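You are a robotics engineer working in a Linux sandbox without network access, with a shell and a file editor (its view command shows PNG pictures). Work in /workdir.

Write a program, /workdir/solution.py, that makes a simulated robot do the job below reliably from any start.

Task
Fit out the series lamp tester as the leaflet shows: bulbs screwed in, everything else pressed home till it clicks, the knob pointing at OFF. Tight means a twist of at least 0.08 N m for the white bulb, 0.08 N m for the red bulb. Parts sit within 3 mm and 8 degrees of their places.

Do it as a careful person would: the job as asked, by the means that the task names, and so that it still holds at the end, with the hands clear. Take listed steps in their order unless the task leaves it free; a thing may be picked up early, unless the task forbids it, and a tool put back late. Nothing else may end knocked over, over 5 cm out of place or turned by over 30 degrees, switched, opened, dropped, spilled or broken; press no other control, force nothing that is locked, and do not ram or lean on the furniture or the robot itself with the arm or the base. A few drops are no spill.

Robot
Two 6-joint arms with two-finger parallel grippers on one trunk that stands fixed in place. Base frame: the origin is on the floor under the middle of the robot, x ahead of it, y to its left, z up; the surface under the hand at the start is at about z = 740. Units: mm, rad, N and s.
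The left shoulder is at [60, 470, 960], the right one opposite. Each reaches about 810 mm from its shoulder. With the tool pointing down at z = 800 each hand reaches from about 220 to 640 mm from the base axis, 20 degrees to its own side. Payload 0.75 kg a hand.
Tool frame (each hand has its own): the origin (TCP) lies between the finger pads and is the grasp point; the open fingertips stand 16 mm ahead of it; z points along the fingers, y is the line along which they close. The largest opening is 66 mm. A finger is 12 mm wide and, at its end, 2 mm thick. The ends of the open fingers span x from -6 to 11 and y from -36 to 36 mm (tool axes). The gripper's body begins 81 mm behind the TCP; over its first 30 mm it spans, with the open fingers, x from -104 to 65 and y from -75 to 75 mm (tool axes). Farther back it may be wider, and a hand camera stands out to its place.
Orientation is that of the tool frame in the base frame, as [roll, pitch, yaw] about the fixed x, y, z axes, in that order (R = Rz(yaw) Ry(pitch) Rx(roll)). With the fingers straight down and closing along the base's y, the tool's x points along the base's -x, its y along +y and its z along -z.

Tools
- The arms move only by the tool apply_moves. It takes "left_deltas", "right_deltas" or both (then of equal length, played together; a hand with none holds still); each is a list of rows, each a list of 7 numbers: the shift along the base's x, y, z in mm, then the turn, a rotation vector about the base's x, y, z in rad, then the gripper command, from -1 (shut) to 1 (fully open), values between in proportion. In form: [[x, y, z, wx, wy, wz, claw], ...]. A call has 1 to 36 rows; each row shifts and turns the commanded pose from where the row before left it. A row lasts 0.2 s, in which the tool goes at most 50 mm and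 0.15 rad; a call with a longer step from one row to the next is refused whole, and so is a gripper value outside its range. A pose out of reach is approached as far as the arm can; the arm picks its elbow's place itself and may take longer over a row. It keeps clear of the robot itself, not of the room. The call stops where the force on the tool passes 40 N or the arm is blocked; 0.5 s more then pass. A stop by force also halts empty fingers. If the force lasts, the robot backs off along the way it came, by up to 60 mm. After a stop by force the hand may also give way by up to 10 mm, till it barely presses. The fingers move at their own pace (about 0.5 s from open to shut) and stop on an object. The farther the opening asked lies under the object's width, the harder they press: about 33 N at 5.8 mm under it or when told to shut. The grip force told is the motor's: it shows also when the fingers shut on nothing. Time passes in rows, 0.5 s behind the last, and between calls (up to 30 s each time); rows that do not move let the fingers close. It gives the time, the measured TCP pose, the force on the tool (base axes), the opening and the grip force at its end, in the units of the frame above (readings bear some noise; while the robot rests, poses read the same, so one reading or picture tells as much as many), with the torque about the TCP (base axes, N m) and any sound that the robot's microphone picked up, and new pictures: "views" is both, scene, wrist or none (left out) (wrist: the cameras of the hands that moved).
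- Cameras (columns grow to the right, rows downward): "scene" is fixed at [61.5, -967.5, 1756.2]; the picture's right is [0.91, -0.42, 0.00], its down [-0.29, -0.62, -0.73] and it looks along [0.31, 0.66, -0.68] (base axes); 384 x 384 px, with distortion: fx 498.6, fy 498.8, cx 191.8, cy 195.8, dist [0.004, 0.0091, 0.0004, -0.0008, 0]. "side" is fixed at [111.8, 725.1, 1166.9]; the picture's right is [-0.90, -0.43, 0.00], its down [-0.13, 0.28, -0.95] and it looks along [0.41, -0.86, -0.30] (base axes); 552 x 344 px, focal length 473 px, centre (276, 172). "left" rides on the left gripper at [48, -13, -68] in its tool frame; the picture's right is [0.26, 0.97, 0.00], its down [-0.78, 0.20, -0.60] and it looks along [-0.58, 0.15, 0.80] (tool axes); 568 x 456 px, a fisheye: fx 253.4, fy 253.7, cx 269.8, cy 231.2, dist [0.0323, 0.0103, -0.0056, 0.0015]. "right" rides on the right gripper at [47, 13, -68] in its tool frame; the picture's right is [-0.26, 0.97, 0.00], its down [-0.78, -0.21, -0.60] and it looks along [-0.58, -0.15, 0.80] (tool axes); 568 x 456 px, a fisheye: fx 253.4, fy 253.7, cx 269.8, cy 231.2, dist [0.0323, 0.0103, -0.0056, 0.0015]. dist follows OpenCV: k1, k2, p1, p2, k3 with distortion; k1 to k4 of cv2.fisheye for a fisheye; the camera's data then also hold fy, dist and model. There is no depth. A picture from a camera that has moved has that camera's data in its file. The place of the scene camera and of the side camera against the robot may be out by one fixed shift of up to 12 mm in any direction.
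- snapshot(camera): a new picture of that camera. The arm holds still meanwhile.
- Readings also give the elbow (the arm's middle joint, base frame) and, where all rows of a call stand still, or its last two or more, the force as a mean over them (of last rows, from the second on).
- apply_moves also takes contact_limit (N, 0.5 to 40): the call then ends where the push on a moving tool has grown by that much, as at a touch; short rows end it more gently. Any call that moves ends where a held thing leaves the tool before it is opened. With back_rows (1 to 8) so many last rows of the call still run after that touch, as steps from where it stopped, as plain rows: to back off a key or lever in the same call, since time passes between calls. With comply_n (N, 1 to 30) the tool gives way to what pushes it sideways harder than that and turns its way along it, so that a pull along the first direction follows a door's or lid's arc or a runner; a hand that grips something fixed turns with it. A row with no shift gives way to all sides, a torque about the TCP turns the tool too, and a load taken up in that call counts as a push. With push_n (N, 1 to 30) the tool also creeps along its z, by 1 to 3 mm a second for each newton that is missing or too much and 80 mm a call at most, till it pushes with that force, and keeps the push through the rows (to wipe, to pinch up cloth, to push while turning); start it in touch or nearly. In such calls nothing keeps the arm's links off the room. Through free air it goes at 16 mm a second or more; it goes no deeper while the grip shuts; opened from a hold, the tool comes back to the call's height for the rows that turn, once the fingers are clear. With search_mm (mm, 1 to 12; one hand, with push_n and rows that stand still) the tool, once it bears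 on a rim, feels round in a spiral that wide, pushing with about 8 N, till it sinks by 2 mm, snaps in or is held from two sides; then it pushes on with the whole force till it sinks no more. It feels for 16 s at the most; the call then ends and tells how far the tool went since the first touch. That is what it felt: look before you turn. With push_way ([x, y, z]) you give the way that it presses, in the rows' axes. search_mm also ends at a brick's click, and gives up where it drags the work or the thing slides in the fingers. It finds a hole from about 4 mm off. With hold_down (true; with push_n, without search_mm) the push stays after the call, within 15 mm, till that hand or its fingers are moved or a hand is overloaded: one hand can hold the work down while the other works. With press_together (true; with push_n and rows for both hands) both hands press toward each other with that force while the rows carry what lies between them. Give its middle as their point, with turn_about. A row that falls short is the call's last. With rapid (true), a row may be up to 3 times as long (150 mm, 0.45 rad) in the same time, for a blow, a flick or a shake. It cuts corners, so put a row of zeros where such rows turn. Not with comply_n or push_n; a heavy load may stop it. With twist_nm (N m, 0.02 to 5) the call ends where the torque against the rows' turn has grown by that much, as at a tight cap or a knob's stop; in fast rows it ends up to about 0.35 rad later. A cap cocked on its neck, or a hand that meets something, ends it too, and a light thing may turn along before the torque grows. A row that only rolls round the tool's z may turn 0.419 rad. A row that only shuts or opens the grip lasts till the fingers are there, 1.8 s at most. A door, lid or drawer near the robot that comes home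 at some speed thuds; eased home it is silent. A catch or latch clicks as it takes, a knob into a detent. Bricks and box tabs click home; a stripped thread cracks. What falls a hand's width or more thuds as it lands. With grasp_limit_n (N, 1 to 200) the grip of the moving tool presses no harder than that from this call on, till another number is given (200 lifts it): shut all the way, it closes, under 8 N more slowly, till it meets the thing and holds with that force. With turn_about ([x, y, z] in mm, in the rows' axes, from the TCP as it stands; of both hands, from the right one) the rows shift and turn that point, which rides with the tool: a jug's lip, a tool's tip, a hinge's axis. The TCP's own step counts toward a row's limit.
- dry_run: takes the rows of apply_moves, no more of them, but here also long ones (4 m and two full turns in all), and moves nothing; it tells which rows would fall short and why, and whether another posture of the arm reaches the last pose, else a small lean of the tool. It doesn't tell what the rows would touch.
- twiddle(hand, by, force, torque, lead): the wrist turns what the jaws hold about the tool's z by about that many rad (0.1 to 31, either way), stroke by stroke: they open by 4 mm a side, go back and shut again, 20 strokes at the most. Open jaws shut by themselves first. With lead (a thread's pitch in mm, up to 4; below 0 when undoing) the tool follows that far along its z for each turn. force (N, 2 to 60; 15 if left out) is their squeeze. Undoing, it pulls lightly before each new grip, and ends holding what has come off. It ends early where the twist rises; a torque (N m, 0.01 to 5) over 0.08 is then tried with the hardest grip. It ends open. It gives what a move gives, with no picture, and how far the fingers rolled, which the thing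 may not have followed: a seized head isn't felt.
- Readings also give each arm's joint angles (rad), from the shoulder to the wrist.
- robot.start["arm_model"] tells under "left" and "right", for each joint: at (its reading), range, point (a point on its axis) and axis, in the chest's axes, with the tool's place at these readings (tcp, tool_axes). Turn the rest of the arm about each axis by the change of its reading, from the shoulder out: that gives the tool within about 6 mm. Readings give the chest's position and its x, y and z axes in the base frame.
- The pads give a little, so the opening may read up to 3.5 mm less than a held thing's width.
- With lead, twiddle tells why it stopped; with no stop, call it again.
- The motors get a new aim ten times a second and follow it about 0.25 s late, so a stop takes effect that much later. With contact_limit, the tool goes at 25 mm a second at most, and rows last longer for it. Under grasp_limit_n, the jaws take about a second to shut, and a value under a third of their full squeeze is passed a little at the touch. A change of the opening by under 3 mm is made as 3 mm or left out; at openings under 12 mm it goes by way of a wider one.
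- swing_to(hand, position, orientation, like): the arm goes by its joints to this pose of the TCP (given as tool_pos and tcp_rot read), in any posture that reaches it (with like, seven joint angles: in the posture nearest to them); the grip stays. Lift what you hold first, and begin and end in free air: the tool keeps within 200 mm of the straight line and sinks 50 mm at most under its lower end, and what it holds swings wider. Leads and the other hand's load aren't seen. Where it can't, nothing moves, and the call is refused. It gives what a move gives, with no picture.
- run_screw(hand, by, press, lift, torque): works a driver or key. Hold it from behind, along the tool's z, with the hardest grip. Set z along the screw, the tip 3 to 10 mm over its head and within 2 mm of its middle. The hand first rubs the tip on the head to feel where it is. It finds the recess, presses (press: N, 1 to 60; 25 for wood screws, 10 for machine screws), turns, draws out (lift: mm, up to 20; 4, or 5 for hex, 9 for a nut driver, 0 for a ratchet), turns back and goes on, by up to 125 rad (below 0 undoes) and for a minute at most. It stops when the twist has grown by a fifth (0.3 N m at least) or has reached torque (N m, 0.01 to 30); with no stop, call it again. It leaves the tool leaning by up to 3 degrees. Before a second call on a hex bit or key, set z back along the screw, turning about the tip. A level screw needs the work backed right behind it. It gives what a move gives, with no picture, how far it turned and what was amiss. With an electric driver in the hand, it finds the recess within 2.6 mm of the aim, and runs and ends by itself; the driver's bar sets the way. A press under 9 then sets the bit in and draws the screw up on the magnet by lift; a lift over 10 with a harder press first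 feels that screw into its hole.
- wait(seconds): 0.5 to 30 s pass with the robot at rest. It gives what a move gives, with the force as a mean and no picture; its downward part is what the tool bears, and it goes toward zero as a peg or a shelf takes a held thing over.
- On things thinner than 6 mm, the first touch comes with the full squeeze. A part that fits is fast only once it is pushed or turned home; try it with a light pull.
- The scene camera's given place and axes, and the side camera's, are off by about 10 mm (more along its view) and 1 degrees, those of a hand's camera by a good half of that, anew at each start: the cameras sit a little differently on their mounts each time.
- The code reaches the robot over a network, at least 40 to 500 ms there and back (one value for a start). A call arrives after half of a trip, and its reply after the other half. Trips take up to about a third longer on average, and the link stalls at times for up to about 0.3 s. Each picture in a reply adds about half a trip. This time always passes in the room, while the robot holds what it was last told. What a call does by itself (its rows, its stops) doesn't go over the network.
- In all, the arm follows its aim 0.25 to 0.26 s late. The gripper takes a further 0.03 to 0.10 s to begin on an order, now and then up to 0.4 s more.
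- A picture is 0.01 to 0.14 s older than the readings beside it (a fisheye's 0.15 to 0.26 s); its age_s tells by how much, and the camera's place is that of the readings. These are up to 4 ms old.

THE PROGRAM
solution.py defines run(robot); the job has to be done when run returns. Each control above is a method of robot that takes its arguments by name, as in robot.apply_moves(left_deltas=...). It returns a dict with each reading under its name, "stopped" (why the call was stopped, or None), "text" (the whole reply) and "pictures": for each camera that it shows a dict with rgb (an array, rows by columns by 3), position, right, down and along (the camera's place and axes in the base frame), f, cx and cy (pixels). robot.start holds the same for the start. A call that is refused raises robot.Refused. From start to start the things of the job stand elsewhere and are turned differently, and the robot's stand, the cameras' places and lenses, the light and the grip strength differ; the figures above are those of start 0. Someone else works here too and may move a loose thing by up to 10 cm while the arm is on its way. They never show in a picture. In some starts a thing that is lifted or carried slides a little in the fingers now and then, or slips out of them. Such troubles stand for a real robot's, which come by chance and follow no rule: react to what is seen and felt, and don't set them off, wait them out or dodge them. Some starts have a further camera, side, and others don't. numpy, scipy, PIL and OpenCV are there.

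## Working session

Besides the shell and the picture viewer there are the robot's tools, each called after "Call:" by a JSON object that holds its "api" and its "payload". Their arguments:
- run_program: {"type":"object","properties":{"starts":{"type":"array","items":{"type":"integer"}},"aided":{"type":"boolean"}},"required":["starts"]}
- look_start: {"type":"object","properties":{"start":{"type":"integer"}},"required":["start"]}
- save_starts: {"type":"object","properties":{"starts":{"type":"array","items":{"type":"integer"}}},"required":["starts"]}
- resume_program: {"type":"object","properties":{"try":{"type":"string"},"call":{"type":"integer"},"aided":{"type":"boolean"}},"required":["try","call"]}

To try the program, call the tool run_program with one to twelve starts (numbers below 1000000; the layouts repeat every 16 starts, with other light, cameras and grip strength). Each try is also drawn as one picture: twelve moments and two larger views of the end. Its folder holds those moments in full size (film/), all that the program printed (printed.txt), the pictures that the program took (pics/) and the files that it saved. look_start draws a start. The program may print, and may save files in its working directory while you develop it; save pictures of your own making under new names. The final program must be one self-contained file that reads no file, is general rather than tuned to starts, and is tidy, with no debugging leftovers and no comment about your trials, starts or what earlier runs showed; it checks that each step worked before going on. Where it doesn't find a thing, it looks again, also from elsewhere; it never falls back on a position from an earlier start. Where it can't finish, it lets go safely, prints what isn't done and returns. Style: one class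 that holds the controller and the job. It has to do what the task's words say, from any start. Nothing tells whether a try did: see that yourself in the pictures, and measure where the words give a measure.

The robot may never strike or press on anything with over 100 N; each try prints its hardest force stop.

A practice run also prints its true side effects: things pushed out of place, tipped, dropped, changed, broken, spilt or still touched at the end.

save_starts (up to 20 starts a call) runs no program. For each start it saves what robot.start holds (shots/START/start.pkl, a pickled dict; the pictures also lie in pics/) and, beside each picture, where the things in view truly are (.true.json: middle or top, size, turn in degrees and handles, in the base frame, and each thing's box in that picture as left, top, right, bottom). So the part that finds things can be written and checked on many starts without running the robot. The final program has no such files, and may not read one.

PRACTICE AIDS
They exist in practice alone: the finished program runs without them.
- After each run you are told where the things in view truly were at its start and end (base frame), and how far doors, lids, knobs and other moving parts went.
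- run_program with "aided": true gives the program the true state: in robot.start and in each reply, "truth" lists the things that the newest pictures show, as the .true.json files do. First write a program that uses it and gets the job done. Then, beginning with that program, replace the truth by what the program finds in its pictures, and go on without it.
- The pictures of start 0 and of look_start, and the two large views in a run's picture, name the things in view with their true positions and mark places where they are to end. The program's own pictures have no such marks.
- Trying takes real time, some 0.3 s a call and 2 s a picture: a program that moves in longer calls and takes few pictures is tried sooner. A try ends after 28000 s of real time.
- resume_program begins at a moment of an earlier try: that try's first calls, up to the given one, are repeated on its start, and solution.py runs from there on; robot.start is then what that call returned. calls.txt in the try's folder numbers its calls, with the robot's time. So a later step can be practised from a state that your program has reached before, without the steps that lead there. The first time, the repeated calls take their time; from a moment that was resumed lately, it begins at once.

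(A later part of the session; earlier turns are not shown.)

```bash
cd /workdir; ls; wc -l src/*.py; cat /tmp/rp1.txt /tmp/rp2.txt | tail -20; ls runs/025_*/snaps.pkl
```

```text
__pycache__
build.sh
dev.py
ed.py
exp10.py
exp11.py
exp12.py
exp13.py
exp2.py
exp3.py
exp4.py
exp5.py
exp6.py
exp7.py
exp8.py
exp9.py
explore_lib.py
fitbench.py
fitfinger.py
fitpaints.py
fitparts.py
full.py
lg.sh
mon.py
pics
rp.py
runs
sfm.py
shots
solution.py
src
src_bak5
src_bak6
src_bak7
src_bak8
start0
surv.py
surv2.py
survey.py
t1.py
t10.py
t11.py
t12.py
t13.py
t14.py
t15.py
t16.py
t17.py
t18.py
t19.py
t2.py
t20.py
t21.py
t22.py
t23.py
t24.py
t25.py
t26.py
t27.py
t28.py
t29.py
t3.py
t30.py
t31.py
t32.py
t33.py
t34.py
t35.py
t4.py
t5.py
t6.py
t7.py
t8.py
t9.py
tap.py
u1.py
u2.py
u3.py
u4.py
u5.py
u6.py
u7.py
u8.py
u9.py
v
w1.py
w2.py
w3.py
x1.py
x2.py
x3.py
x4.py
x5.py
x6.py
y1.py
y2.py
y3.py
y4.py
y5.py
   157 src/a_kin.py
    33 src/b_cam.py
   196 src/c_shapes.py
   133 src/d_world.py
    71 src/e_hand.py
   241 src/f_vision.py
   279 src/g_find.py
    90 src/h_space.py
    84 src/i_arm.py
   109 src/j_plan.py
   249 src/m_job.py
   161 src/n_know.py
   188 src/o_take.py
   270 src/p_fit.py
     4 src/z_run.py
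  2265 total
runs/025_start34/snaps.pkl
runs/025_start43/snaps.pkl
```

```bash
cd /workdir; wc -c src/*.py; cat src/m_job.py src/n_know.py
```

```text
  5573 src/a_kin.py
  1387 src/b_cam.py
  9161 src/c_shapes.py
  9435 src/d_world.py
  3439 src/e_hand.py
 11878 src/f_vision.py
 15531 src/g_find.py
  4989 src/h_space.py
  3926 src/i_arm.py
  5933 src/j_plan.py
 12082 src/m_job.py
  8102 src/n_know.py
 10163 src/o_take.py
 14123 src/p_fit.py
    40 src/z_run.py
115762 total


# ---------------------------------------------------------------- the controller and the job

TABLE_HEIGHT = 740.0
STIFFNESS = np.array([67.0, 236.0, 242.0, 90.0, 94.0, 40.0])
PLATFORM = Solid([Box(115, 0, TABLE_HEIGHT, 835, 200, 1400, BLACK)])
MOST_TURN = 0.135
EFFORT = np.array([1.0, 1.0, 1.0, 0.5, 0.5, 0.4])


class Trouble(Exception):
    """A step did not work out."""


def pointing(azimuth, lean, roll=0.0):
    """The tool's axes when it leans from straight down toward an azimuth; with no roll its camera hangs below."""
    return rot_z(azimuth) @ rot_y(np.pi - lean) @ rot_z(roll)


class Job:
    def __init__(self, robot):
        self.robot, self.now = robot, robot.start
        self.left, self.right = self.arms = [Arm(name, robot.start) for name in ("left", "right")]
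        self.fixtures, self.landmarks = [(tester(), np.eye(4)), (job_board(), np.eye(4))], 2
        self.bench, self.kinds = Solid([piece for solid, _ in self.fixtures for piece in solid.pieces]), kinds()
        self.fixed = self.space = Space()
        self.heaps = Heaps(np.zeros_like(Heaps.X))
        self.grips = {name: Grips(kind) for name, kind in self.kinds.items()}
        self.parts, self.active, self.sounds, self.surveys = [], None, "", 0

    # ------------------------------------------------------------ moving

    def reading(self, arm):
        return arm.chain.inverse(read_pose(self.now, arm.name))

    def posture(self, arm):
        return arm.true_posture(self.reading(arm))

    def tool(self, arm):
        return arm.tool(self.posture(arm))

    def gap(self, arm):
        return self.now[arm.name + "_finger_gap"]

    def send(self, arm, aims, still=0, **options):
        """Take the arm's aim through these poses of the base frame; tells why the call stopped, if it did."""
        steps = []
        for T in aims:
            step = difference(T, arm.aim)
            n = int(max(np.linalg.norm(step[:3]) / 48, np.linalg.norm(step[3:]) / 0.145)) + 1
            steps += [step / n] * n
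            arm.aim = T
        rows = [[*map(float, step), arm.opening / 33 - 1] for step in steps + [np.zeros(6)] * still]
        for k in range(0, len(rows), 36):
            try:
                self.now = self.robot.apply_moves(**{arm.name + "_deltas": rows[k:k + 36]}, **options)
            except self.robot.Refused as refusal:
                arm.aim = read_pose(self.now, arm.name)
                raise Trouble(f"a move was refused ({refusal})") from refusal
            self.sounds += str(self.now.get("heard", ""))
            if self.now["stopped"]:
                arm.aim, arm.way = read_pose(self.now, arm.name), np.zeros(6)
                break
        if arm.load and self.gap(arm) < arm.width / 2:
            part, arm.load = arm.load, None
            x, y = apply(self.tool(arm), arm.hold[:3, 3])[:2]
            part.put(at(x, y, floor_height(x, y) - part.kind.foot))
            raise Trouble("it slipped out of the fingers")
        return self.now["stopped"]

    def brace(self, arm):
        """Reckon the aim from where the arm has come to rest in free air."""
        q = self.reading(arm)
        arm.aim = arm.chain.forward(q + arm.chain.lag(q, arm.way))
        return q

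    def follow(self, arm, postures, **options):
        """Go through true postures in free air, leading each joint by what its friction and sag hold it back."""
        if arm.margin(postures[-1]) < -0.12:
            raise Trouble("out of reach")
        last, aims = self.brace(arm), []
        for q in arm.read_posture(np.array(postures)):
            moving = np.abs(q - last) > 0.0012
            arm.way, last = np.where(moving, np.sign(q - last), arm.way), np.where(moving, q, last)
            aims.append(arm.chain.forward(last + arm.chain.lag(last, arm.way)))
        return self.send(arm, aims, **options)

    def bear(self, arm, tools, point, forces, extra=None, **options):
        """Go through poses of the tool, with the soft joints aimed so far on that a point of it presses straight down."""
        aims = []
        for k, (tool, force) in enumerate(zip(tools, forces)):
            q = arm.posture(tool)
            levers = (apply(tool, point) - apply(arm.tool(q + 1e-4 * np.eye(6)), point))[:, 2] * 10
            arm.way = np.array([0, np.sign(force), 0, 0, 0, 0])
            q = arm.read_posture(q) + (0 if extra is None else extra[k])
            aims.append(arm.chain.forward(q + arm.chain.lag(q, arm.way) + force * levers / STIFFNESS))
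        return self.send(arm, aims, **options)

    def route(self, arm, goal, points):
        """Postures from here to the goal, raised at the shoulder as far as it takes to stay clear."""
        start, best = self.posture(arm), (-np.inf, None)
        for lift in (0.0, 0.06, 0.12, 0.2, 0.3, 0.45, 0.6):
            up = np.array([0, -lift, 0, 0, 0, 0])
            corners = [start, start + up, goal + up, goal] if lift else [start, goal]
            path = np.concatenate([self.stride(arm, a, b) for a, b in zip(corners, corners[1:])])
            fine = np.linspace(np.r_[[start], path[:-1]], path, 4, axis=1).reshape(-1, 6)
            clear = self.clearance(arm.tool(fine), points)
            away = np.minimum(*(np.abs(fine - end) @ EFFORT for end in (start, goal)))
            spare = (clear - np.minimum(min(clear[0], clear[-1]) - 2 + 60 * away, 20)).min()
            if spare >= 0:
                return path
            best = max(best, (spare, path), key=lambda entry: entry[0])
        if best[0] < -10:
            raise Trouble("no free way")
        return best[1]

    @staticmethod
    def stride(arm, a, b):
        T = arm.chain.forward(np.linspace(a, b, 9))
        steps = np.array([difference(B, A) for A, B in zip(T, T[1:])])
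        n = 8 * max(np.linalg.norm(steps[:, :3], axis=1).max() / 38, np.linalg.norm(steps[:, 3:], axis=1).max() / 0.13)
        return np.linspace(a, b, int(max(n, np.abs(b - a).max() / 0.2)) + 2)[1:]

    def outline(self, arm):
        """Points on the hand and on what it holds."""
        load = apply(arm.hold, arm.load.kind.skin[::3]) if arm.load else np.zeros((0, 3))
        return np.r_[finger_points(self.gap(arm))[::2], arm.body, load]

    def clearance(self, tools, points):
        return np.minimum(self.space.clearance(tools, points), [0.8, 0.2] @ self.heaps.clearance(tools, points[::2]))

    def refresh(self, *without):
        """Bring the map of what is in the way up to date."""
        self.space = Space(self.fixed.grid)
        for part in self.parts:
            if part not in without:
                part.patches = part.patches or Space.patches(*part.thing)
                self.space.add(part.patches)

    def slide(self, arm, goal, step=15.0, **options):
        """Take the tool along a straight line."""
        start = self.tool(arm)
        change = difference(goal, start)
        n = int(max(np.linalg.norm(change[:3]) / step, np.linalg.norm(change[3:]) / 0.1)) + 1
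        return self.follow(arm, [arm.posture(nudged(start, change * (k + 1) / n)) for k in range(n)], **options)

    def miss(self, arm, goal, point):
        """How far a point of the tool is from where the goal has it, and the angle between the two poses."""
        tool = self.tool(arm)
        return apply(tool, point) - apply(goal, point), np.linalg.norm(difference(tool, goal)[3:])

    def settle(self, arm, goal, point, within, tries=4):
        """Correct the tool until a point of it is within so many mm (across, and in height) of where the goal has it."""
        for _ in range(tries):
            off, angle = self.miss(arm, goal, point)
            if np.hypot(*off[:2]) < within[0] and abs(off[2]) < within[1] and angle < 0.025:
                return True
            self.slide(arm, goal, still=2)
        return False

    def travel(self, arm, goal):
        if self.active is not arm and self.active is not None:
            self.park(self.active)
        self.active = arm
        if self.follow(arm, self.route(arm, goal, self.outline(arm)), still=3):
            raise Trouble("the arm was stopped on its way: " + self.now["stopped"])

    def park(self, arm):
        self.active = arm
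        self.travel(arm, np.array([0.0, -0.35, 1.55, 0.0, 1.5, 0.0]))
        self.active = None

    def open_to(self, arm, opening):
        arm.opening = float(np.clip(opening, 0, 66))
        self.send(arm, [], still=2)

    def squeeze(self, arm, force=200):
        arm.opening = 0.0
        self.send(arm, [], still=2 if force > 40 else 6, grasp_limit_n=force)

    # ------------------------------------------------------------ looking

    def picture(self, arm):
        """A new picture of the resting hand's camera, and the joint readings that go with it."""
        picture = self.robot.snapshot(camera=arm.name)["pictures"][arm.name]
        return picture["rgb"], arm.chain.inverse(camera_pose(picture) @ inv(arm.given_mount))

    def scenery(self, without=None):
        return self.fixtures + [part.thing for part in self.parts if part is not without]

    def snap(self, arm):
        """Take a picture, place its camera by the bench and learn from that."""
        rgb, reading = self.picture(arm)
        camera, doubt = arm.expect(reading)
        view = View(rgb, arm.lens, camera, arm.fingers(self.gap(arm)), arm.gain)
        if arm.load:
            arm.load.put(camera @ inv(arm.mount) @ arm.hold)
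        spread = np.sqrt(np.diag(doubt))
        information, view.found = locate_camera(view, self.scenery(), self.landmarks, 1.0 + spread[:3].max(), 0.003 + spread[3:].max())
        if view.found > 0.15:
            arm.learn(reading, view.camera, information)
            arm.gain = white_balance(view, self.scenery(), arm.casts)
        view.camera = arm.camera(reading, arm.state)[0]
        return view

    def sight_tester(self, arm):
        """A picture from right over the tester, in which it has to be where it is thought to be."""
        view = self.snap(arm)
        if view.found < 0.15:
            raise Trouble("the tester is not where it was")
        return view

    def allow_for_sliding(self):
        """The tester may have slid on its board, which is then no landmark any more."""
        self.landmarks = 1
        for arm in self.arms:
            arm.loosen()

    def viewpoints(self, arm, target, distance):
        """Postures from which the camera sees the target beside the fingers, and the camera's directions from it."""
        azimuth, lean, roll = combinations(around(12), np.radians([8, 22, 36, 50, 64]), around(12))
        R = pointing(azimuth, lean, roll)
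        ways = -R @ unit([-0.33, 0.1 * arm.side, 1.0])
        T = pose(R, target + distance * ways - R @ arm.mount[:3, 3])
        q = arm.posture(T)
        ok = np.flatnonzero((arm.margin(q) > 0.1) & (ways[:, 2] > 0.45))
        ok = ok[self.clearance(T[ok], self.outline(arm)) > 20]
        sight = target + ways[ok, None] * np.arange(40, distance, 8.0)[:, None]
        ok, sight = ok[self.space.distance(sight).min(1) > 6], sight[self.space.distance(sight).min(1) > 6]
        hidden = np.clip(-self.heaps.clearance(pose(p=sight.reshape(-1, 3)), np.zeros((1, 3)))[0].reshape(sight.shape[:2]).min(1) / 20, 0, 1)
        return q[ok], ways[ok], hidden

    def look(self, arm, target, distance, others=(), apart=0.7):
        """A picture of the target, from as far `apart` from the `others` as is handy; None where it is out of sight."""
        q, ways, hidden = self.viewpoints(arm, target, distance)
        if not len(q):
            return None
        cost = 0.12 * np.abs(q - self.posture(arm)) @ EFFORT + 0.3 * (1 - ways[:, 2]) + hidden
        for view in others:
            cost += np.maximum(apart - np.arccos(np.clip(ways @ unit(view.eye - target), -1, 1)), 0)
        self.travel(arm, q[cost.argmin()])
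        return self.snap(arm)

    def look_round(self, arm, target, distance, count, apart=0.7):
        views = []
        for _ in range(count):
            views += filter(None, [self.look(arm, np.array(target, float), distance, views, apart)])
        return views

    # ------------------------------------------------------------ getting to know the place

    def find_mount(self, arm):
        """Place the hand's camera by the fingers that it sees."""
        for lean, height in ((65, 390), (80, 430), (50, 390)):
            self.travel(arm, arm.chain.inverse(pose(pointing(0, np.radians(lean)), [540, 400 * arm.side, TABLE_HEIGHT + height])))
            shots = []
            for opening in (12, 36, 66):
                self.open_to(arm, opening)
                shots.append((self.picture(arm)[0], self.gap(arm)))
            mount, found = locate_mount(arm.lens, arm.mount, shots)
            if found > 0.3:
                arm.mount, arm.masks = mount, {}
                return
        raise Trouble("the fingers were not made out")

    def find_bench(self, arm):
        """Find the tester from above and tie the arm to it."""
        for x, y in ((440, 80), (440, -20), (400, 220), (480, 120)):
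            reach = pose(pointing(-0.5 * arm.side, 0.35, -0.5 * arm.side), [x, y * arm.side, TABLE_HEIGHT + 270])
            self.travel(arm, arm.chain.inverse(reach))
            rgb, reading = self.picture(arm)
            view = View(rgb, arm.lens, arm.chain.forward(reading) @ arm.mount, arm.fingers(self.gap(arm)), arm.gain)
            match, where = plan_view(view, self.bench, TABLE_HEIGHT)
            if match > 0.2:
                view.camera = inv(where) @ view.camera
                locate_camera(view, self.scenery(), self.landmarks, 15, 0.05)
                arm.gain = white_balance(view, self.scenery(), [])
                information, found = locate_camera(view, self.scenery(), self.landmarks, 5, 0.02)
                if found > 0.25:
                    arm.anchor(inv(where))
                    arm.learn(reading, view.camera, information)
                    return
        raise Trouble("the tester was not found")

    def calibrate(self, arm):
        """Look at the tester with the wrist turned in many ways."""
        seen = [self.posture(arm)]
        for k in range(6):
            q = self.viewpoints(arm, np.array([-20, 40 * arm.side, PLATE]), (250, 210)[k % 2])[0]
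            if len(q):
                novelty = np.linalg.norm((q[:, None] - np.array(seen)) * [3, 2, 2, 1, 1.5, 0.5], axis=-1).min(1)
                seen.append(q[(np.minimum(novelty, 1.0 + 0.2 * k) - 0.15 * np.abs(q - seen[-1]) @ EFFORT).argmax()])
                self.travel(arm, seen[-1])
                self.snap(arm)

    def get_ready(self):
        """Tie both arms to the bench."""
        self.park(self.right)
        for arm in self.arms:
            self.space, self.heaps = Space(), Heaps(np.zeros_like(Heaps.X))
            self.find_mount(arm)
            self.find_bench(arm)
            if arm is self.left:
                self.fixed.add(Space.patches(self.bench, np.eye(4)) + Space.patches(PLATFORM, arm.frames(arm.state)[0]))
            self.space, self.heaps = self.fixed, Heaps.unseen()
            self.calibrate(arm)
            if arm is self.left:
                self.park(arm)

    # ------------------------------------------------------------ finding the parts

    def nearer_arms(self, point):
        return sorted(self.arms, key=lambda arm: np.linalg.norm(apply(arm.frames(arm.state)[0], arm.chain.shoulder) - point))

    def clues(self, view, without=None):
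        clues = Clues(view, self.bench)
        for part in self.parts:
            if part is not without:
                clues.explain(part)
        return clues

    def missing(self):
        known = [part.kind for part in self.parts]
        return [kind for kind in self.kinds.values() for _ in kind.sockets[known.count(kind):]]

    def take_in(self, clues, area):
        """Add the missing parts that the views surely show; gives the doubtful sightings."""
        parts, doubtful = find_parts(clues, self.missing(), area, self.scenery(), self.fixed)
        self.parts += parts
        return doubtful

    def follow_up(self, doubtful):
        """Look closely at the likeliest doubtful sightings of parts that are still missing."""
        mirages = []
        for part in doubtful:
            if len(mirages) < 4 and part.kind in self.missing() and not any(part.overlaps(other) for other in self.parts + mirages):
                self.parts.append(part)
                if not self.inspect(part):
                    mirages.append(part)
        self.refresh()

    def survey(self):
        """Look over the whole table, each time from other places, for the loose parts and for what else is in the way."""
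        views, stray = [], 45 * min(self.surveys, 1) * rot_z(2.4 * self.surveys) @ EX
        for arm in sorted(self.arms, key=lambda arm: arm is not self.active):
            for x, y, count in ((-20, 60, 1 + (self.surveys > 0)), (-185, 100, 2), (-130, 320, 2), (90, 300, 2)):
                views += self.look_round(arm, stray + (x, y * arm.side, 20), 290, count)
        self.surveys += 1
        self.parts = [part for part in self.parts if part.socket is not None or part.inspected and self.shown(part, views)]
        clues = [self.clues(view) for view in views]
        doubtful = self.take_in(clues, ((-300, 260), (-520, 520)))
        self.heaps = Heaps.carved(clues)
        if self.missing():
            self.follow_up(doubtful)
            self.heaps = Heaps.carved([self.clues(view) for view in views])
        self.refresh()

    def shown(self, part, views, least=0.1):
        return resemblance(views, part.kind, part.pose[None], self.scenery(part))[0] > least

    def search(self, place):
        """Look about a place for the parts that are missing."""
        self.refresh()
        views = self.look_round(self.nearer_arms(place)[0], place, 290, 3)
        self.follow_up(self.take_in([self.clues(view) for view in views], [(middle - 150, middle + 150) for middle in place[:2]]))

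    def inspect(self, part):
        """Look at a loose part from close by, and put right its pose and its kind; tells whether there is a part."""
        self.refresh()
        arm, views, clues = self.nearer_arms(part.middle)[0], [], []
        rivals = [kind for kind in self.kinds.values() if kind.paint == part.kind.paint and self.open_sockets(kind)]
        last = np.inf
        for least in (np.inf, 0.35, 0.2, 0.2):
            view = self.look(arm, part.middle, 170, views, 1.0) or self.look(arm, part.middle, 240, views, 1.0)
            if view is None:
                break
            views.append(view)
            clues.append(self.clues(view, part))
            sightings = [(kind, *size_up(clues, kind, part.middle, self.scenery(part), self.fixed, 8)) for kind in rivals]
            kind, T, sure = max(sightings, key=score_of)
            if T is None:
                continue
            log(self, "inspected", [(k.name, round(float(s), 2)) for k, _, s in sightings], wrong(self, kind, T))  #DBG
            ends = apply(T, np.outer((kind.foot, kind.top), EZ))
            if sure > least or sure > 0.1 and np.abs(ends - last).max() < 2.5:
                part.kind, part.inspected = kind, True
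                part.put(T)
                return True
            last = ends
        self.parts.remove(part)
        return False

    def open_sockets(self, kind):
        return [socket for socket in kind.sockets if not any(part.socket is socket for part in self.parts)]

    def choose(self, kind, socket):
        """The handiest loose part for a socket, freshly seen."""
        for _ in range(6):
            loose = [part for part in self.parts if part.kind is kind and part.socket is None]
            if not loose:
                self.survey()
                continue
            standing = [part for part in loose if np.linalg.norm(part.middle - socket[:3, 3]) < 20]
            part = (standing + loose)[0] if standing or len(loose) == 1 else min(loose, key=lambda part: self.plan(part, socket).cost)
            if not self.inspect(part):
                self.search(part.middle)
            elif part.kind is kind:
                return part
        raise Trouble("it was not found")
```

```bash
cd /workdir; cat src/o_take.py; pgrep -af rp.py
```

```text
    # ------------------------------------------------------------ taking and leaving

    def spare_spots(self, part):
        """Places on the bare table in front of the board with room for a part."""
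        others = np.array([other.middle for other in self.parts if other is not part] + [1e3 * EZ])
        for side in (-220, -75, 75, 220):
            x, y = combinations(np.arange(-230, -160, 10), side + np.arange(-70, 71, 10))
            spots = np.c_[x, y, 0 * x]
            room = np.minimum(np.linalg.norm(spots[:, None] - others, axis=-1).min(1) - 25, self.heaps.clearance(pose(p=spots), np.zeros((1, 3)))[0])
            best = (np.minimum(room, 90) - 0.25 * np.hypot(x + 190, (y - side) / 2)).argmax()
            if room[best] > part.kind.size + 10:
                yield spots[best]

    def spare_sites(self, part):
        """Poses in which a part could rest at those places."""
        kind = part.kind
        sites = [pose(rot_z(around(1 if len(kind.spins) > 2 and T[2, 2] > 0.9 else 12)), spot) @ T
                 for spot in self.spare_spots(part) for T in kind.stands]
        return np.concatenate(sites + [np.zeros((0, 4, 4))])

    def start_costs(self, part, askew):
        """By skew, arm and grip: the hardship of taking a part where it lies, and the like turn of it that goes with that."""
        grips = self.grips[part.kind.name]
        found = [site_costs(self.arms, part.kind, grips, part.pose[None], ROOM_TO_TAKE, self.space, self.heaps, slack=1.5, skew=skew)
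                 for skew in grips.skews[:None if askew else 1]]
        costs, turns = (np.concatenate(values) for values in zip(*found))
        return costs + grips.skew_costs[:len(costs), None, None], turns

    def plan(self, part, socket, aside=False):
        """The next move of a part toward its socket."""
        kind, grips = part.kind, self.grips[part.kind.name]
        self.refresh(part)
        (goal,), _ = site_costs(self.arms, kind, grips, shifted(socket, kind.sink / 4 * EZ)[None], ROOM_TO_LEAVE, self.space, self.heaps, slack=0.5)
        for askew in (False, True):
            starts, turns = self.start_costs(part, askew)
            sites = self.spare_sites(part)[:None if askew else 0]
            spare, _ = site_costs(self.arms, kind, grips, sites, ROOM_TO_TAKE, self.space, self.heaps, 3)
            a, g, costs = first_move(starts.min(0), spare, goal, grips.drawbacks, aside)
            if costs.min() < 2.3:
                break
        k = starts[:, a, g].argmin()
        return Plan(costs.min(), self.arms[a], g, kind.spins[turns[k, a, g]] @ grips.poses[g], grips.skews[k],
                    [[*sites, socket][i] for i in np.argsort(costs[:-1])[:6] if costs[i] < costs[-1]])

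    def blocker(self, part):
        """The loose part, if there is one, without which another would be far easier to take."""
        def ease(*without):
            self.refresh(part, *without)
            return (self.start_costs(part, True)[0] + self.grips[part.kind.name].drawbacks).min()

        near = [other for other in self.parts if other is not part and other.socket is None and self.open_sockets(other.kind)
                and np.linalg.norm(other.middle - part.middle) < 110]
        costs = [ease() - 1.5] + [ease(other) for other in near]
        return [None, *near][np.argmin(costs)]

    def pick(self, part, plan):
        """Take the part and lift it."""
        arm, grip, width = plan.arm, plan.held @ plan.skew, self.grips[part.kind.name].widths[plan.grip]
        tool = part.pose @ grip
        up = way_up(tool)
        arm.opening = min(width + ROOM_TO_TAKE, 66)
        self.refresh()
        self.travel(arm, arm.posture(shifted(tool, 45 * up)))
        view = self.snap(arm)
        T, found = fine_pose([view], part.kind.solid, part.pose, self.scenery(part), prior=weights(0.7, 0.02))
        like = resemblance([view], part.kind, T[None], self.scenery(part))[0]
        log(self, "before the grip", difference(T, part.pose), found, like, view.found)  #DBG
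        if found < 0.08 or like < 0:
            raise Trouble("it is no longer where it was")
        self.refresh(part)
        tool = T @ grip
        self.slide(arm, shifted(tool, 20 * up), still=2)
        self.settle(arm, shifted(tool, 20 * up), TIP, (1.5, 4), 2)
        self.slide(arm, tool, 7, still=2)
        self.settle(arm, tool, TIP, (1.5, 1.5))
        log(self, "at the grip", *self.miss(arm, tool, TIP))  #DBG
        if np.linalg.norm(self.miss(arm, tool, TIP)[0]) > 6:
            raise Trouble("the fingers did not get round it")
        self.squeeze(arm)
        log(self, "gap", self.gap(arm), width)  #DBG
        if not -6 < self.gap(arm) - width < 3:
            self.open_to(arm, max(width, self.gap(arm)) + ROOM_TO_TAKE)
            raise Trouble("the fingers did not close on it")
        arm.load, arm.hold, arm.width, arm.origin = part, inv(self.tool(arm)) @ tool @ inv(plan.held), width, T
        self.slide(arm, shifted(self.tool(arm), 45 * up), 12, still=3)
        self.check_load(arm, self.snap(arm), 2.5)

    def check_load(self, arm, view, doubt=1.0):
        """See how the part lies in the hand."""
        part, tool = arm.load, view.camera @ inv(arm.mount)
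        part.put(held_pose(view, part.kind, tool, arm.hold, self.scenery(part), doubt))
        log(self, "in hand", difference(inv(tool) @ part.pose, arm.hold), view.found, wrong(self, part.kind, part.pose))  #DBG
        arm.hold = inv(tool) @ part.pose

    def target_for(self, arm, site, height=0.0):
        """How awkward it is to bring the part, as it is held, to so high over a site, and the site in the handiest of its like turns."""
        spins = arm.load.kind.spins
        cost = hardship(arm, shifted(site, height * EZ) @ spins @ inv(arm.hold), arm.width, ROOM_TO_LEAVE, self.space, self.heaps, slack=2.0)
        return cost.min(), site @ spins[cost.argmin()]

    def carrying(self, arm, site, height):
        """The tool's pose that has the held part so high over a site."""
        return shifted(site, height * EZ) @ inv(arm.hold)

    def offset(self, arm, site):
        """Where the held part's foot is, from its place at a site."""
        foot = arm.load.kind.foot * EZ
        return apply(self.tool(arm) @ arm.hold, foot) - apply(site, foot)

    def let_go(self, arm):
        """Open the hand and lift it off."""
        tool, part, arm.load = self.tool(arm), arm.load, None
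        part.put(tool @ arm.hold)
        for room in (24, 16, 11, ROOM_TO_LEAVE):
            if self.space.clearance(tool[None], *hand_points(arm, arm.width, room))[0] > 1.5:
                break
        self.open_to(arm, arm.width + room)
        self.back_off(arm)
        self.refresh()

    def back_off(self, arm):
        tool = self.tool(arm)
        self.slide(arm, shifted(tool, 45 * way_up(tool)), 12)

    def ease(self, arm, point):
        """Stop pressing, and stay."""
        forces = np.r_[self.now[arm.name + "_contact_force"][2] - 10:0:-6, 0]
        self.bear(arm, [self.tool(arm)] * len(forces), point, forces, still=1)

    def set_down(self, arm, site):
        """Put the held part down gently."""
        self.travel(arm, arm.posture(self.carrying(arm, site, 30)))
        self.check_load(arm, self.snap(arm))
        self.slide(arm, self.carrying(arm, site, 8), still=2)
        point = arm.hold[:3, 3]
        self.brace(arm)
        self.bear(arm, [self.carrying(arm, site, height) for height in (5, 2, 0, -2)], point, [0.1] * 4, still=2)
        log(self, "set down", site[:3, 3], self.offset(arm, site))  #DBG
        self.ease(arm, point)
        self.let_go(arm)

    def put_aside(self, arm):
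        """Set the held part down wherever that is handiest, and as low as the grip allows; it may tip over from there."""
        part = arm.load
        self.refresh(part)
        R = pointing(*combinations(around(12), np.radians(np.arange(0, 65, 8)), (0, np.pi))) @ arm.hold[:3, :3]
        heights = np.concatenate([lift - (R[:, 2] @ part.kind.skin.T).min(1) for lift in (0, 4)])
        sites = np.concatenate([pose(np.r_[R, R], spot + heights[:, None] * EZ) for spot in self.spare_spots(part)] + [arm.origin[None]])
        cost = hardship(arm, sites @ inv(arm.hold), arm.width, ROOM_TO_LEAVE, self.space, self.heaps, 2, 1.0) + 0.15 * sites[:, 2, 3]
        cost[-1] = 100
        self.set_down(arm, sites[cost.argmin()])

    def lower(self, arm):
        """Set the held part down on whatever is right under it."""
        tools = shifted(self.tool(arm), np.outer(np.arange(0, -400, -2), EZ))
        self.slide(arm, tools[(self.space.clearance(tools, self.outline(arm)) > 2).argmin()], still=2)
        self.let_go(arm)

    def move(self, part, plan, socket):
        """Carry a part one stage on its way; tells whether it now stands in its socket."""
        arm = plan.arm
        log(self, "plan", part.kind.name, plan.cost, arm.name, (part.pose @ plan.held @ plan.skew)[:3, 2], "skew" * int(plan.skew[1, 1] < 0.99), [site is socket for site in plan.sites[:2]])  #DBG
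        if not np.isfinite(plan.cost):
            raise Trouble("there is no way to take it")
        try:
            self.pick(part, plan)
            for site in plan.sites:
                cost, target = self.target_for(arm, site, (site is socket) * part.kind.sink / 2)
                if np.isfinite(cost):
                    (self.insert if site is socket else self.set_down)(arm, target)
                    return site is socket
            log(self, "TROUBLE: put down anyhow")  #DBG
            self.put_aside(arm)
            return False
        except Trouble:
            self.grips[part.kind.name].shun(plan.grip)
            raise

    def bring(self, part, socket):
        """Move a part toward its socket, or what hems it in out of the way; tells whether it now stands in its socket."""
        plan = self.plan(part, socket)
        other = self.blocker(part) if plan.cost > 3.5 else None
        if other is None:
            return self.move(part, plan, socket)
        if self.inspect(other):
            self.move(other, self.plan(other, self.open_sockets(other.kind)[0], aside=True), None)
        return False
```

```bash
cd /workdir; cat src/p_fit.py src/z_run.py
```

```text
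    # ------------------------------------------------------------ fitting

    def wiggle(self, arm, tool, point, reach, force=1, turns=8):
        """Lead a point that bears on something round a spiral, mostly by the wrist."""
        q, nimble = arm.posture(tool), np.array([0.1, 0, 0, 1, 1, 0])[:, None]
        slopes = (apply(arm.tool(q + 1e-4 * np.eye(6)), point) - apply(tool, point))[:, :2] * 1e4
        sideways = unit(slopes[0])
        t = np.linspace(0, 1, int(4.25 * turns) + 1)[1:, None]
        spiral = 1.6 * np.sin(2 * turns * np.pi * t) * sideways + np.cos(2 * turns * np.pi * t) * sideways[::-1] * [1, -1]
        spiral *= reach * (0.4 + 0.6 * t) * (t < 0.95)
        swing = spiral @ np.linalg.solve(slopes.T @ (nimble * slopes) + 30 * np.eye(2), (nimble * slopes).T)
        return self.bear(arm, [tool] * len(t), point, [force] * len(t), swing, still=2)

    def feel_in(self, arm, site):
        """Feel the held part into the mouth of its socket; tells whether it went in."""
        kind = arm.load.kind
        self.slide(arm, self.carrying(arm, site, kind.sink + 6), still=3)
        self.check_load(arm, self.sight_tester(arm))
        foot = apply(arm.hold, kind.foot * EZ)
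        self.settle(arm, self.carrying(arm, site, kind.sink + 4), foot, (1.5, 3), 2)
        self.brace(arm)
        way_in = [self.carrying(arm, site, kind.sink - depth) for depth in (-1, 1, 3)]
        self.bear(arm, way_in, foot, [0.1, 0.1, 1], still=2)
        log(self, "touch", self.offset(arm, site))  #DBG
        for reach in (4, 5, 6, None):
            off = self.offset(arm, site)
            if off[2] < kind.sink - 2.5 and np.hypot(*off[:2]) < 4:
                return True
            if reach:
                self.wiggle(arm, way_in[-1], foot, reach)
                log(self, "wiggled", self.offset(arm, site))  #DBG
        self.ease(arm, foot)
        return False

    def insert(self, arm, site):
        """Put the held part into its socket, as far as the grip can push it, and let go."""
        kind, self.sounds = arm.load.kind, ""
        self.travel(arm, arm.posture(self.carrying(arm, site, kind.sink + 25)))
        self.check_load(arm, self.sight_tester(arm))
        if not any(self.feel_in(arm, site) for _ in range(2)):
            self.allow_for_sliding()
            raise Trouble("it didn't find its socket")
        tool = shifted(self.carrying(arm, site, 0), self.offset(arm, site) * [1, 1, 0])
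        self.push(arm, tool, apply(arm.hold, kind.foot * EZ), (7,) if kind.thread else (7, 11, 15))
        log(self, "eased", self.offset(arm, site))  #DBG
        self.let_go(arm)

    def push(self, arm, tool, point, forces):
        """Press straight down, harder and harder, until it clicks; gives the height at which the point ended."""
        force = 0
        for wanted in forces:
            if "snap" in self.sounds:
                break
            felt = self.now[arm.name + "_contact_force"][2] if force else 4
            last, force = force, min(force + max(wanted - felt, 1), wanted + 4)
            stopped = self.bear(arm, [tool] * 2, point, [(last + force) / 2, force], still=3)
            log(self, "push", wanted, force, *self.miss(arm, tool, point))  #DBG
            if not stopped and wanted > 20 and "snap" not in self.sounds:
                stopped = self.wiggle(arm, tool, point, 3, force, 2)
                log(self, "rocked", *self.miss(arm, tool, point))  #DBG
            off = self.miss(arm, tool, point)[0]
            if stopped or np.hypot(*off[:2]) > 6 or off[2] < -3.5:
                break
        height = self.miss(arm, tool, point)[0][2]
        self.ease(arm, point)
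        return height

    def press_home(self, part, socket):
        """Press on a part that stands in its socket with the shut fingertips; gives how far it still stood out."""
        R = pointing(*combinations(around(24), np.radians([0, 10, 20, 30, 38, 46, 54]), around(8)))
        ends = np.concatenate([finger_corners(0, side)[0] for side in (-1, 1)])
        low = np.exp(-2 * (R[:, 2] @ (ends - TIP).T))
        tips = low @ ends / low.sum(1, keepdims=True)
        tools = pose(R, apply(socket, part.kind.top * EZ) - np.einsum("nij,nj->ni", R, tips))
        self.refresh(part)
        costs = np.array([hardship(arm, tools, 0, 0, self.space, self.heaps, 2) + 0.2 * (arm is not self.active) for arm in self.arms])
        a, k = np.unravel_index((costs + 0.6 * R[:, 2, 2]).argmin(), costs.shape)
        if not np.isfinite(costs[a, k]):
            raise Trouble("it can't be pressed")
        arm, tool, tip = self.arms[a], tools[k], tips[k]
        proud = np.clip(part.middle[2] - socket[2, 3], 3, part.kind.sink)
        log(self, "press with", arm.name, R[k, :, 2], costs[a, k], proud)  #DBG
        self.refresh()
        arm.opening = 0.0
        self.travel(arm, arm.posture(shifted(tool, (proud + 19) * EZ)))
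        self.sight_tester(arm)
        self.slide(arm, shifted(tool, (proud + 7) * EZ), still=2)
        self.settle(arm, shifted(tool, (proud + 7) * EZ), tip, (1.2, 3), 3)
        self.brace(arm)
        self.bear(arm, [shifted(tool, height * EZ) for height in np.linspace(proud + 4, 1, 3)], tip, [0.1, 0.1, 1], still=1)
        log(self, "tip on", *self.miss(arm, tool, tip))  #DBG
        height = self.push(arm, tool, tip, (10, 14, 18, 22, 26, 30, 33))
        self.back_off(arm)
        return height

    def stroke_for(self, part):
        """The arm, and the poses of its tool along the longest handy clockwise stroke round a bulb."""
        lean, roll, azimuth = combinations(np.radians(np.arange(0, 75, 6)), (0, np.pi), -around(60))
        R = pointing(azimuth, lean, roll)
        tools, best = pose(R, part.middle - R @ PADS), (-np.inf,)
        self.refresh(part)
        for arm in self.arms:
            costs = np.maximum(*(hardship(arm, shifted(tools, z * EZ), 45, 14, self.space, self.heaps, 2) for z in (0, -part.kind.thread)))
            costs, q = costs.reshape(-1, 60), arm.posture(tools).reshape(-1, 60, 6)
            costs[np.abs(q - np.roll(q, -1, 1)).max(-1) > 0.4] = np.inf
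            for n in range(4, 32):
                runs = (np.arange(60)[:, None] + np.arange(n)) % 60
                worth = np.log(n) - 2.5 * costs[:, runs].max(-1)
                row, first = np.unravel_index(worth.argmax(), worth.shape)
                best = max(best, (worth.max(), arm, tools[60 * row + runs[first]]), key=lambda entry: entry[0])
        if not np.isfinite(best[0]):
            raise Trouble("it can't be turned")
        self.refresh()
        return best[1:]

    def stroke(self, arm, tools, force, **options):
        """Hold the globe lightly, turn it, let go and swing back; tells whether the twist stopped the hand."""
        self.settle(arm, tools[0], PADS, (1.5, 2), 2)
        self.squeeze(arm, force)
        if not 38 < self.gap(arm) < 48:
            self.open_to(arm, 59)
            raise Trouble("the fingers did not close on it")
        stopped = self.follow(arm, arm.posture(tools[1:]), still=1, **options)
        log(self, "turned", *self.miss(arm, tools[-1], PADS))  #DBG
        self.open_to(arm, 59)
        self.allow_for_sliding()
        done = np.linalg.norm(tools[:, :3, :3] - self.tool(arm)[:3, :3], axis=(1, 2)).argmin()
        self.follow(arm, arm.posture(tools[done::-1]), still=3)
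        return bool(stopped)

    def screw_in(self, part, socket):
        """Turn a bulb that stands in its holder until it is down and the twist has risen."""
        kind, heights = part.kind, []
        part.put(shifted(socket, min(part.middle[2] - socket[2, 3], 0) * EZ))
        arm, tools = self.stroke_for(part)
        tools, per_turn = shifted(tools, -part.middle), 60 / (len(tools) - 1)
        log(self, "strokes", arm.name, len(tools), tools[0, :3, 2])  #DBG
        arm.opening = 59.0
        self.travel(arm, arm.posture(shifted(tools[0], part.middle + 40 * EZ)))
        self.sight_tester(arm)
        self.slide(arm, shifted(tools[0], part.middle), still=3)
        stopped = False
        for count in range(int(5 * per_turn) + 3):
            view = self.sight_tester(arm)
            T, found = fine_pose([view], kind.solid, part.pose, self.scenery(part), prior=weights(np.array([1, 1, 3]), 0.02))
            part.put(shifted(socket, (T[2, 3] - socket[2, 3]) * EZ))
            heights.append(T[2, 3] - socket[2, 3] + kind.thread)
            log(self, "bulb at", T[:3, 3] - socket[:3, 3], found, view.found, wrong(self, kind, T))  #DBG
            still = count >= per_turn and heights[-1 - int(per_turn)] - heights[-1] < 0.8
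            if found < 0.12 or still and heights[-1] > 2.5:
                raise Trouble("it doesn't go down its thread")
            if heights[-1] < 2.5 and (stopped or still):
                self.stroke(arm, shifted(tools[:7], part.middle), 12)
                self.back_off(arm)
                return
            stopped = self.stroke(arm, shifted(tools, part.middle - (heights[-1] > 4) * EZ), 10, twist_nm=0.18)
        raise Trouble("it doesn't get tight")

    def misfit(self, part, socket):
        """How far a part's foot is off its place, across and in height, and by what angles it leans and is turned."""
        kind, T = part.kind, inv(socket) @ part.pose
        foot, turns = apply(T, kind.foot * EZ) - kind.foot * EZ, T @ kind.spins
        return np.hypot(*foot[:2]), foot[2], angle_between(T[:3, 2], EZ), np.abs(np.arctan2(turns[:, 1, 0], turns[:, 0, 0])).min()

    def stands_in(self, part, socket):
        return np.less(self.misfit(part, socket), (4.5, part.kind.sink - 1.5, 0.3, MOST_TURN)).all()

    def fasten(self, part, socket):
        """Screw in or press home a part that stands in its socket."""
        if part.kind.thread:
            return self.screw_in(part, socket)
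        for _ in range(2):
            if "snap" in self.sounds:
                return
            height = self.press_home(part, socket)
            if height < -3.5:
                break
        if "snap" not in self.sounds and abs(height) > 1.5:
            raise Trouble("it doesn't click home")

    def confirm(self, part, socket):
        """See that a part sits in its place."""
        kind, home, views = part.kind, shifted(socket, -part.kind.thread * EZ), []
        for _ in range(4):
            part.put(home)
            self.refresh()
            views += filter(None, [self.look(self.active, part.middle, 170, views, 1.0)])
            if len(views) > 1:
                others = self.scenery(part)
                T, found = fine_pose(views, kind.solid, true_twin(views, kind, home, others), others)
                part.put(T)
                log(self, "confirm", np.array(self.misfit(part, home)) * [1, 1, 57, 57], found, resemblance(views, kind, T[None], others)[0], wrong(self, kind, T))  #DBG
                if found > 0.12 and self.shown(part, views, -0.1) and np.less(self.misfit(part, home), (3, 3, 0.2, MOST_TURN)).all():
                    part.put(home)
                    part.socket = socket
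                    return
        raise Trouble("it doesn't sit in its place")

    # ------------------------------------------------------------ the job

    def recover(self):
        """After a trouble: get the hand clear and empty."""
        arm = self.active
        for put_down in (self.put_aside, self.put_aside, self.lower, self.let_go) if arm else ():
            try:
                if self.clearance(self.tool(arm)[None], self.outline(arm))[0] < 15 and put_down != self.let_go:
                    self.back_off(arm)
                if arm.load:
                    put_down(arm)
                return
            except Trouble as trouble:  #ANON
                log(self, "while recovering:", trouble)  #DBG
                continue

    def fit(self, kind, socket):
        """Fill one socket."""
        troubles = []
        for _ in range(16):
            try:
                part, self.sounds = self.choose(kind, socket), ""
                if self.stands_in(part, socket) or self.bring(part, socket):
                    self.fasten(part, socket)
                    return self.confirm(part, socket)
            except Trouble as trouble:
                log(self, "TROUBLE", trouble)  #DBG
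                troubles.append(trouble)
                if len(troubles) == 8:
                    break
                self.recover()
        raise Trouble(f"the {kind.name} could not be fitted: " + ", ".join(dict.fromkeys(map(str, troubles))))

    def look_over(self):
        """Tell whether all that was fitted is still there; what isn't counts as loose again."""
        self.refresh()
        views = self.look_round(self.active, (0, 0, PLATE), 290, 3)
        gone = [part for part in self.parts if not self.shown(part, views, -0.25)]
        log(self, "looked over", np.array([resemblance(views, p.kind, p.pose[None], self.scenery(p))[0] for p in self.parts]))  #DBG
        for part in gone:
            part.socket = None
        return not gone

    def fit_out(self):
        """Fit the parts in the leaflet's order."""
        if not self.surveys:  #DBG
            self.get_ready()  #DBG
            self.survey()  #DBG
        #REAL self.get_ready()
        #REAL self.survey()
        for _ in range(3):
            for kind in self.kinds.values():
                for socket in self.open_sockets(kind):
                    checkpoint(self)  #DBG
                    print("==", kind.name, socket[:2, 3], MB())  #DBG
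                    self.fit(kind, socket)
            if self.look_over():
                return

    def work(self):
        """Do the job, leave the hands empty and clear, and tell what isn't done."""
        try:
            self.fit_out()
        except Trouble as trouble:
            print(f"Stopped: {trouble}.")
        finally:
            self.recover()
            with suppress(Trouble):
                self.park(self.active or self.left)
            undone = [kind.name for kind in self.kinds.values() for _ in self.open_sockets(kind)]
            print("Not done: " + ", ".join(undone) if undone else "The tester is fitted out.")


def run(robot):
    Job(robot).work()
```

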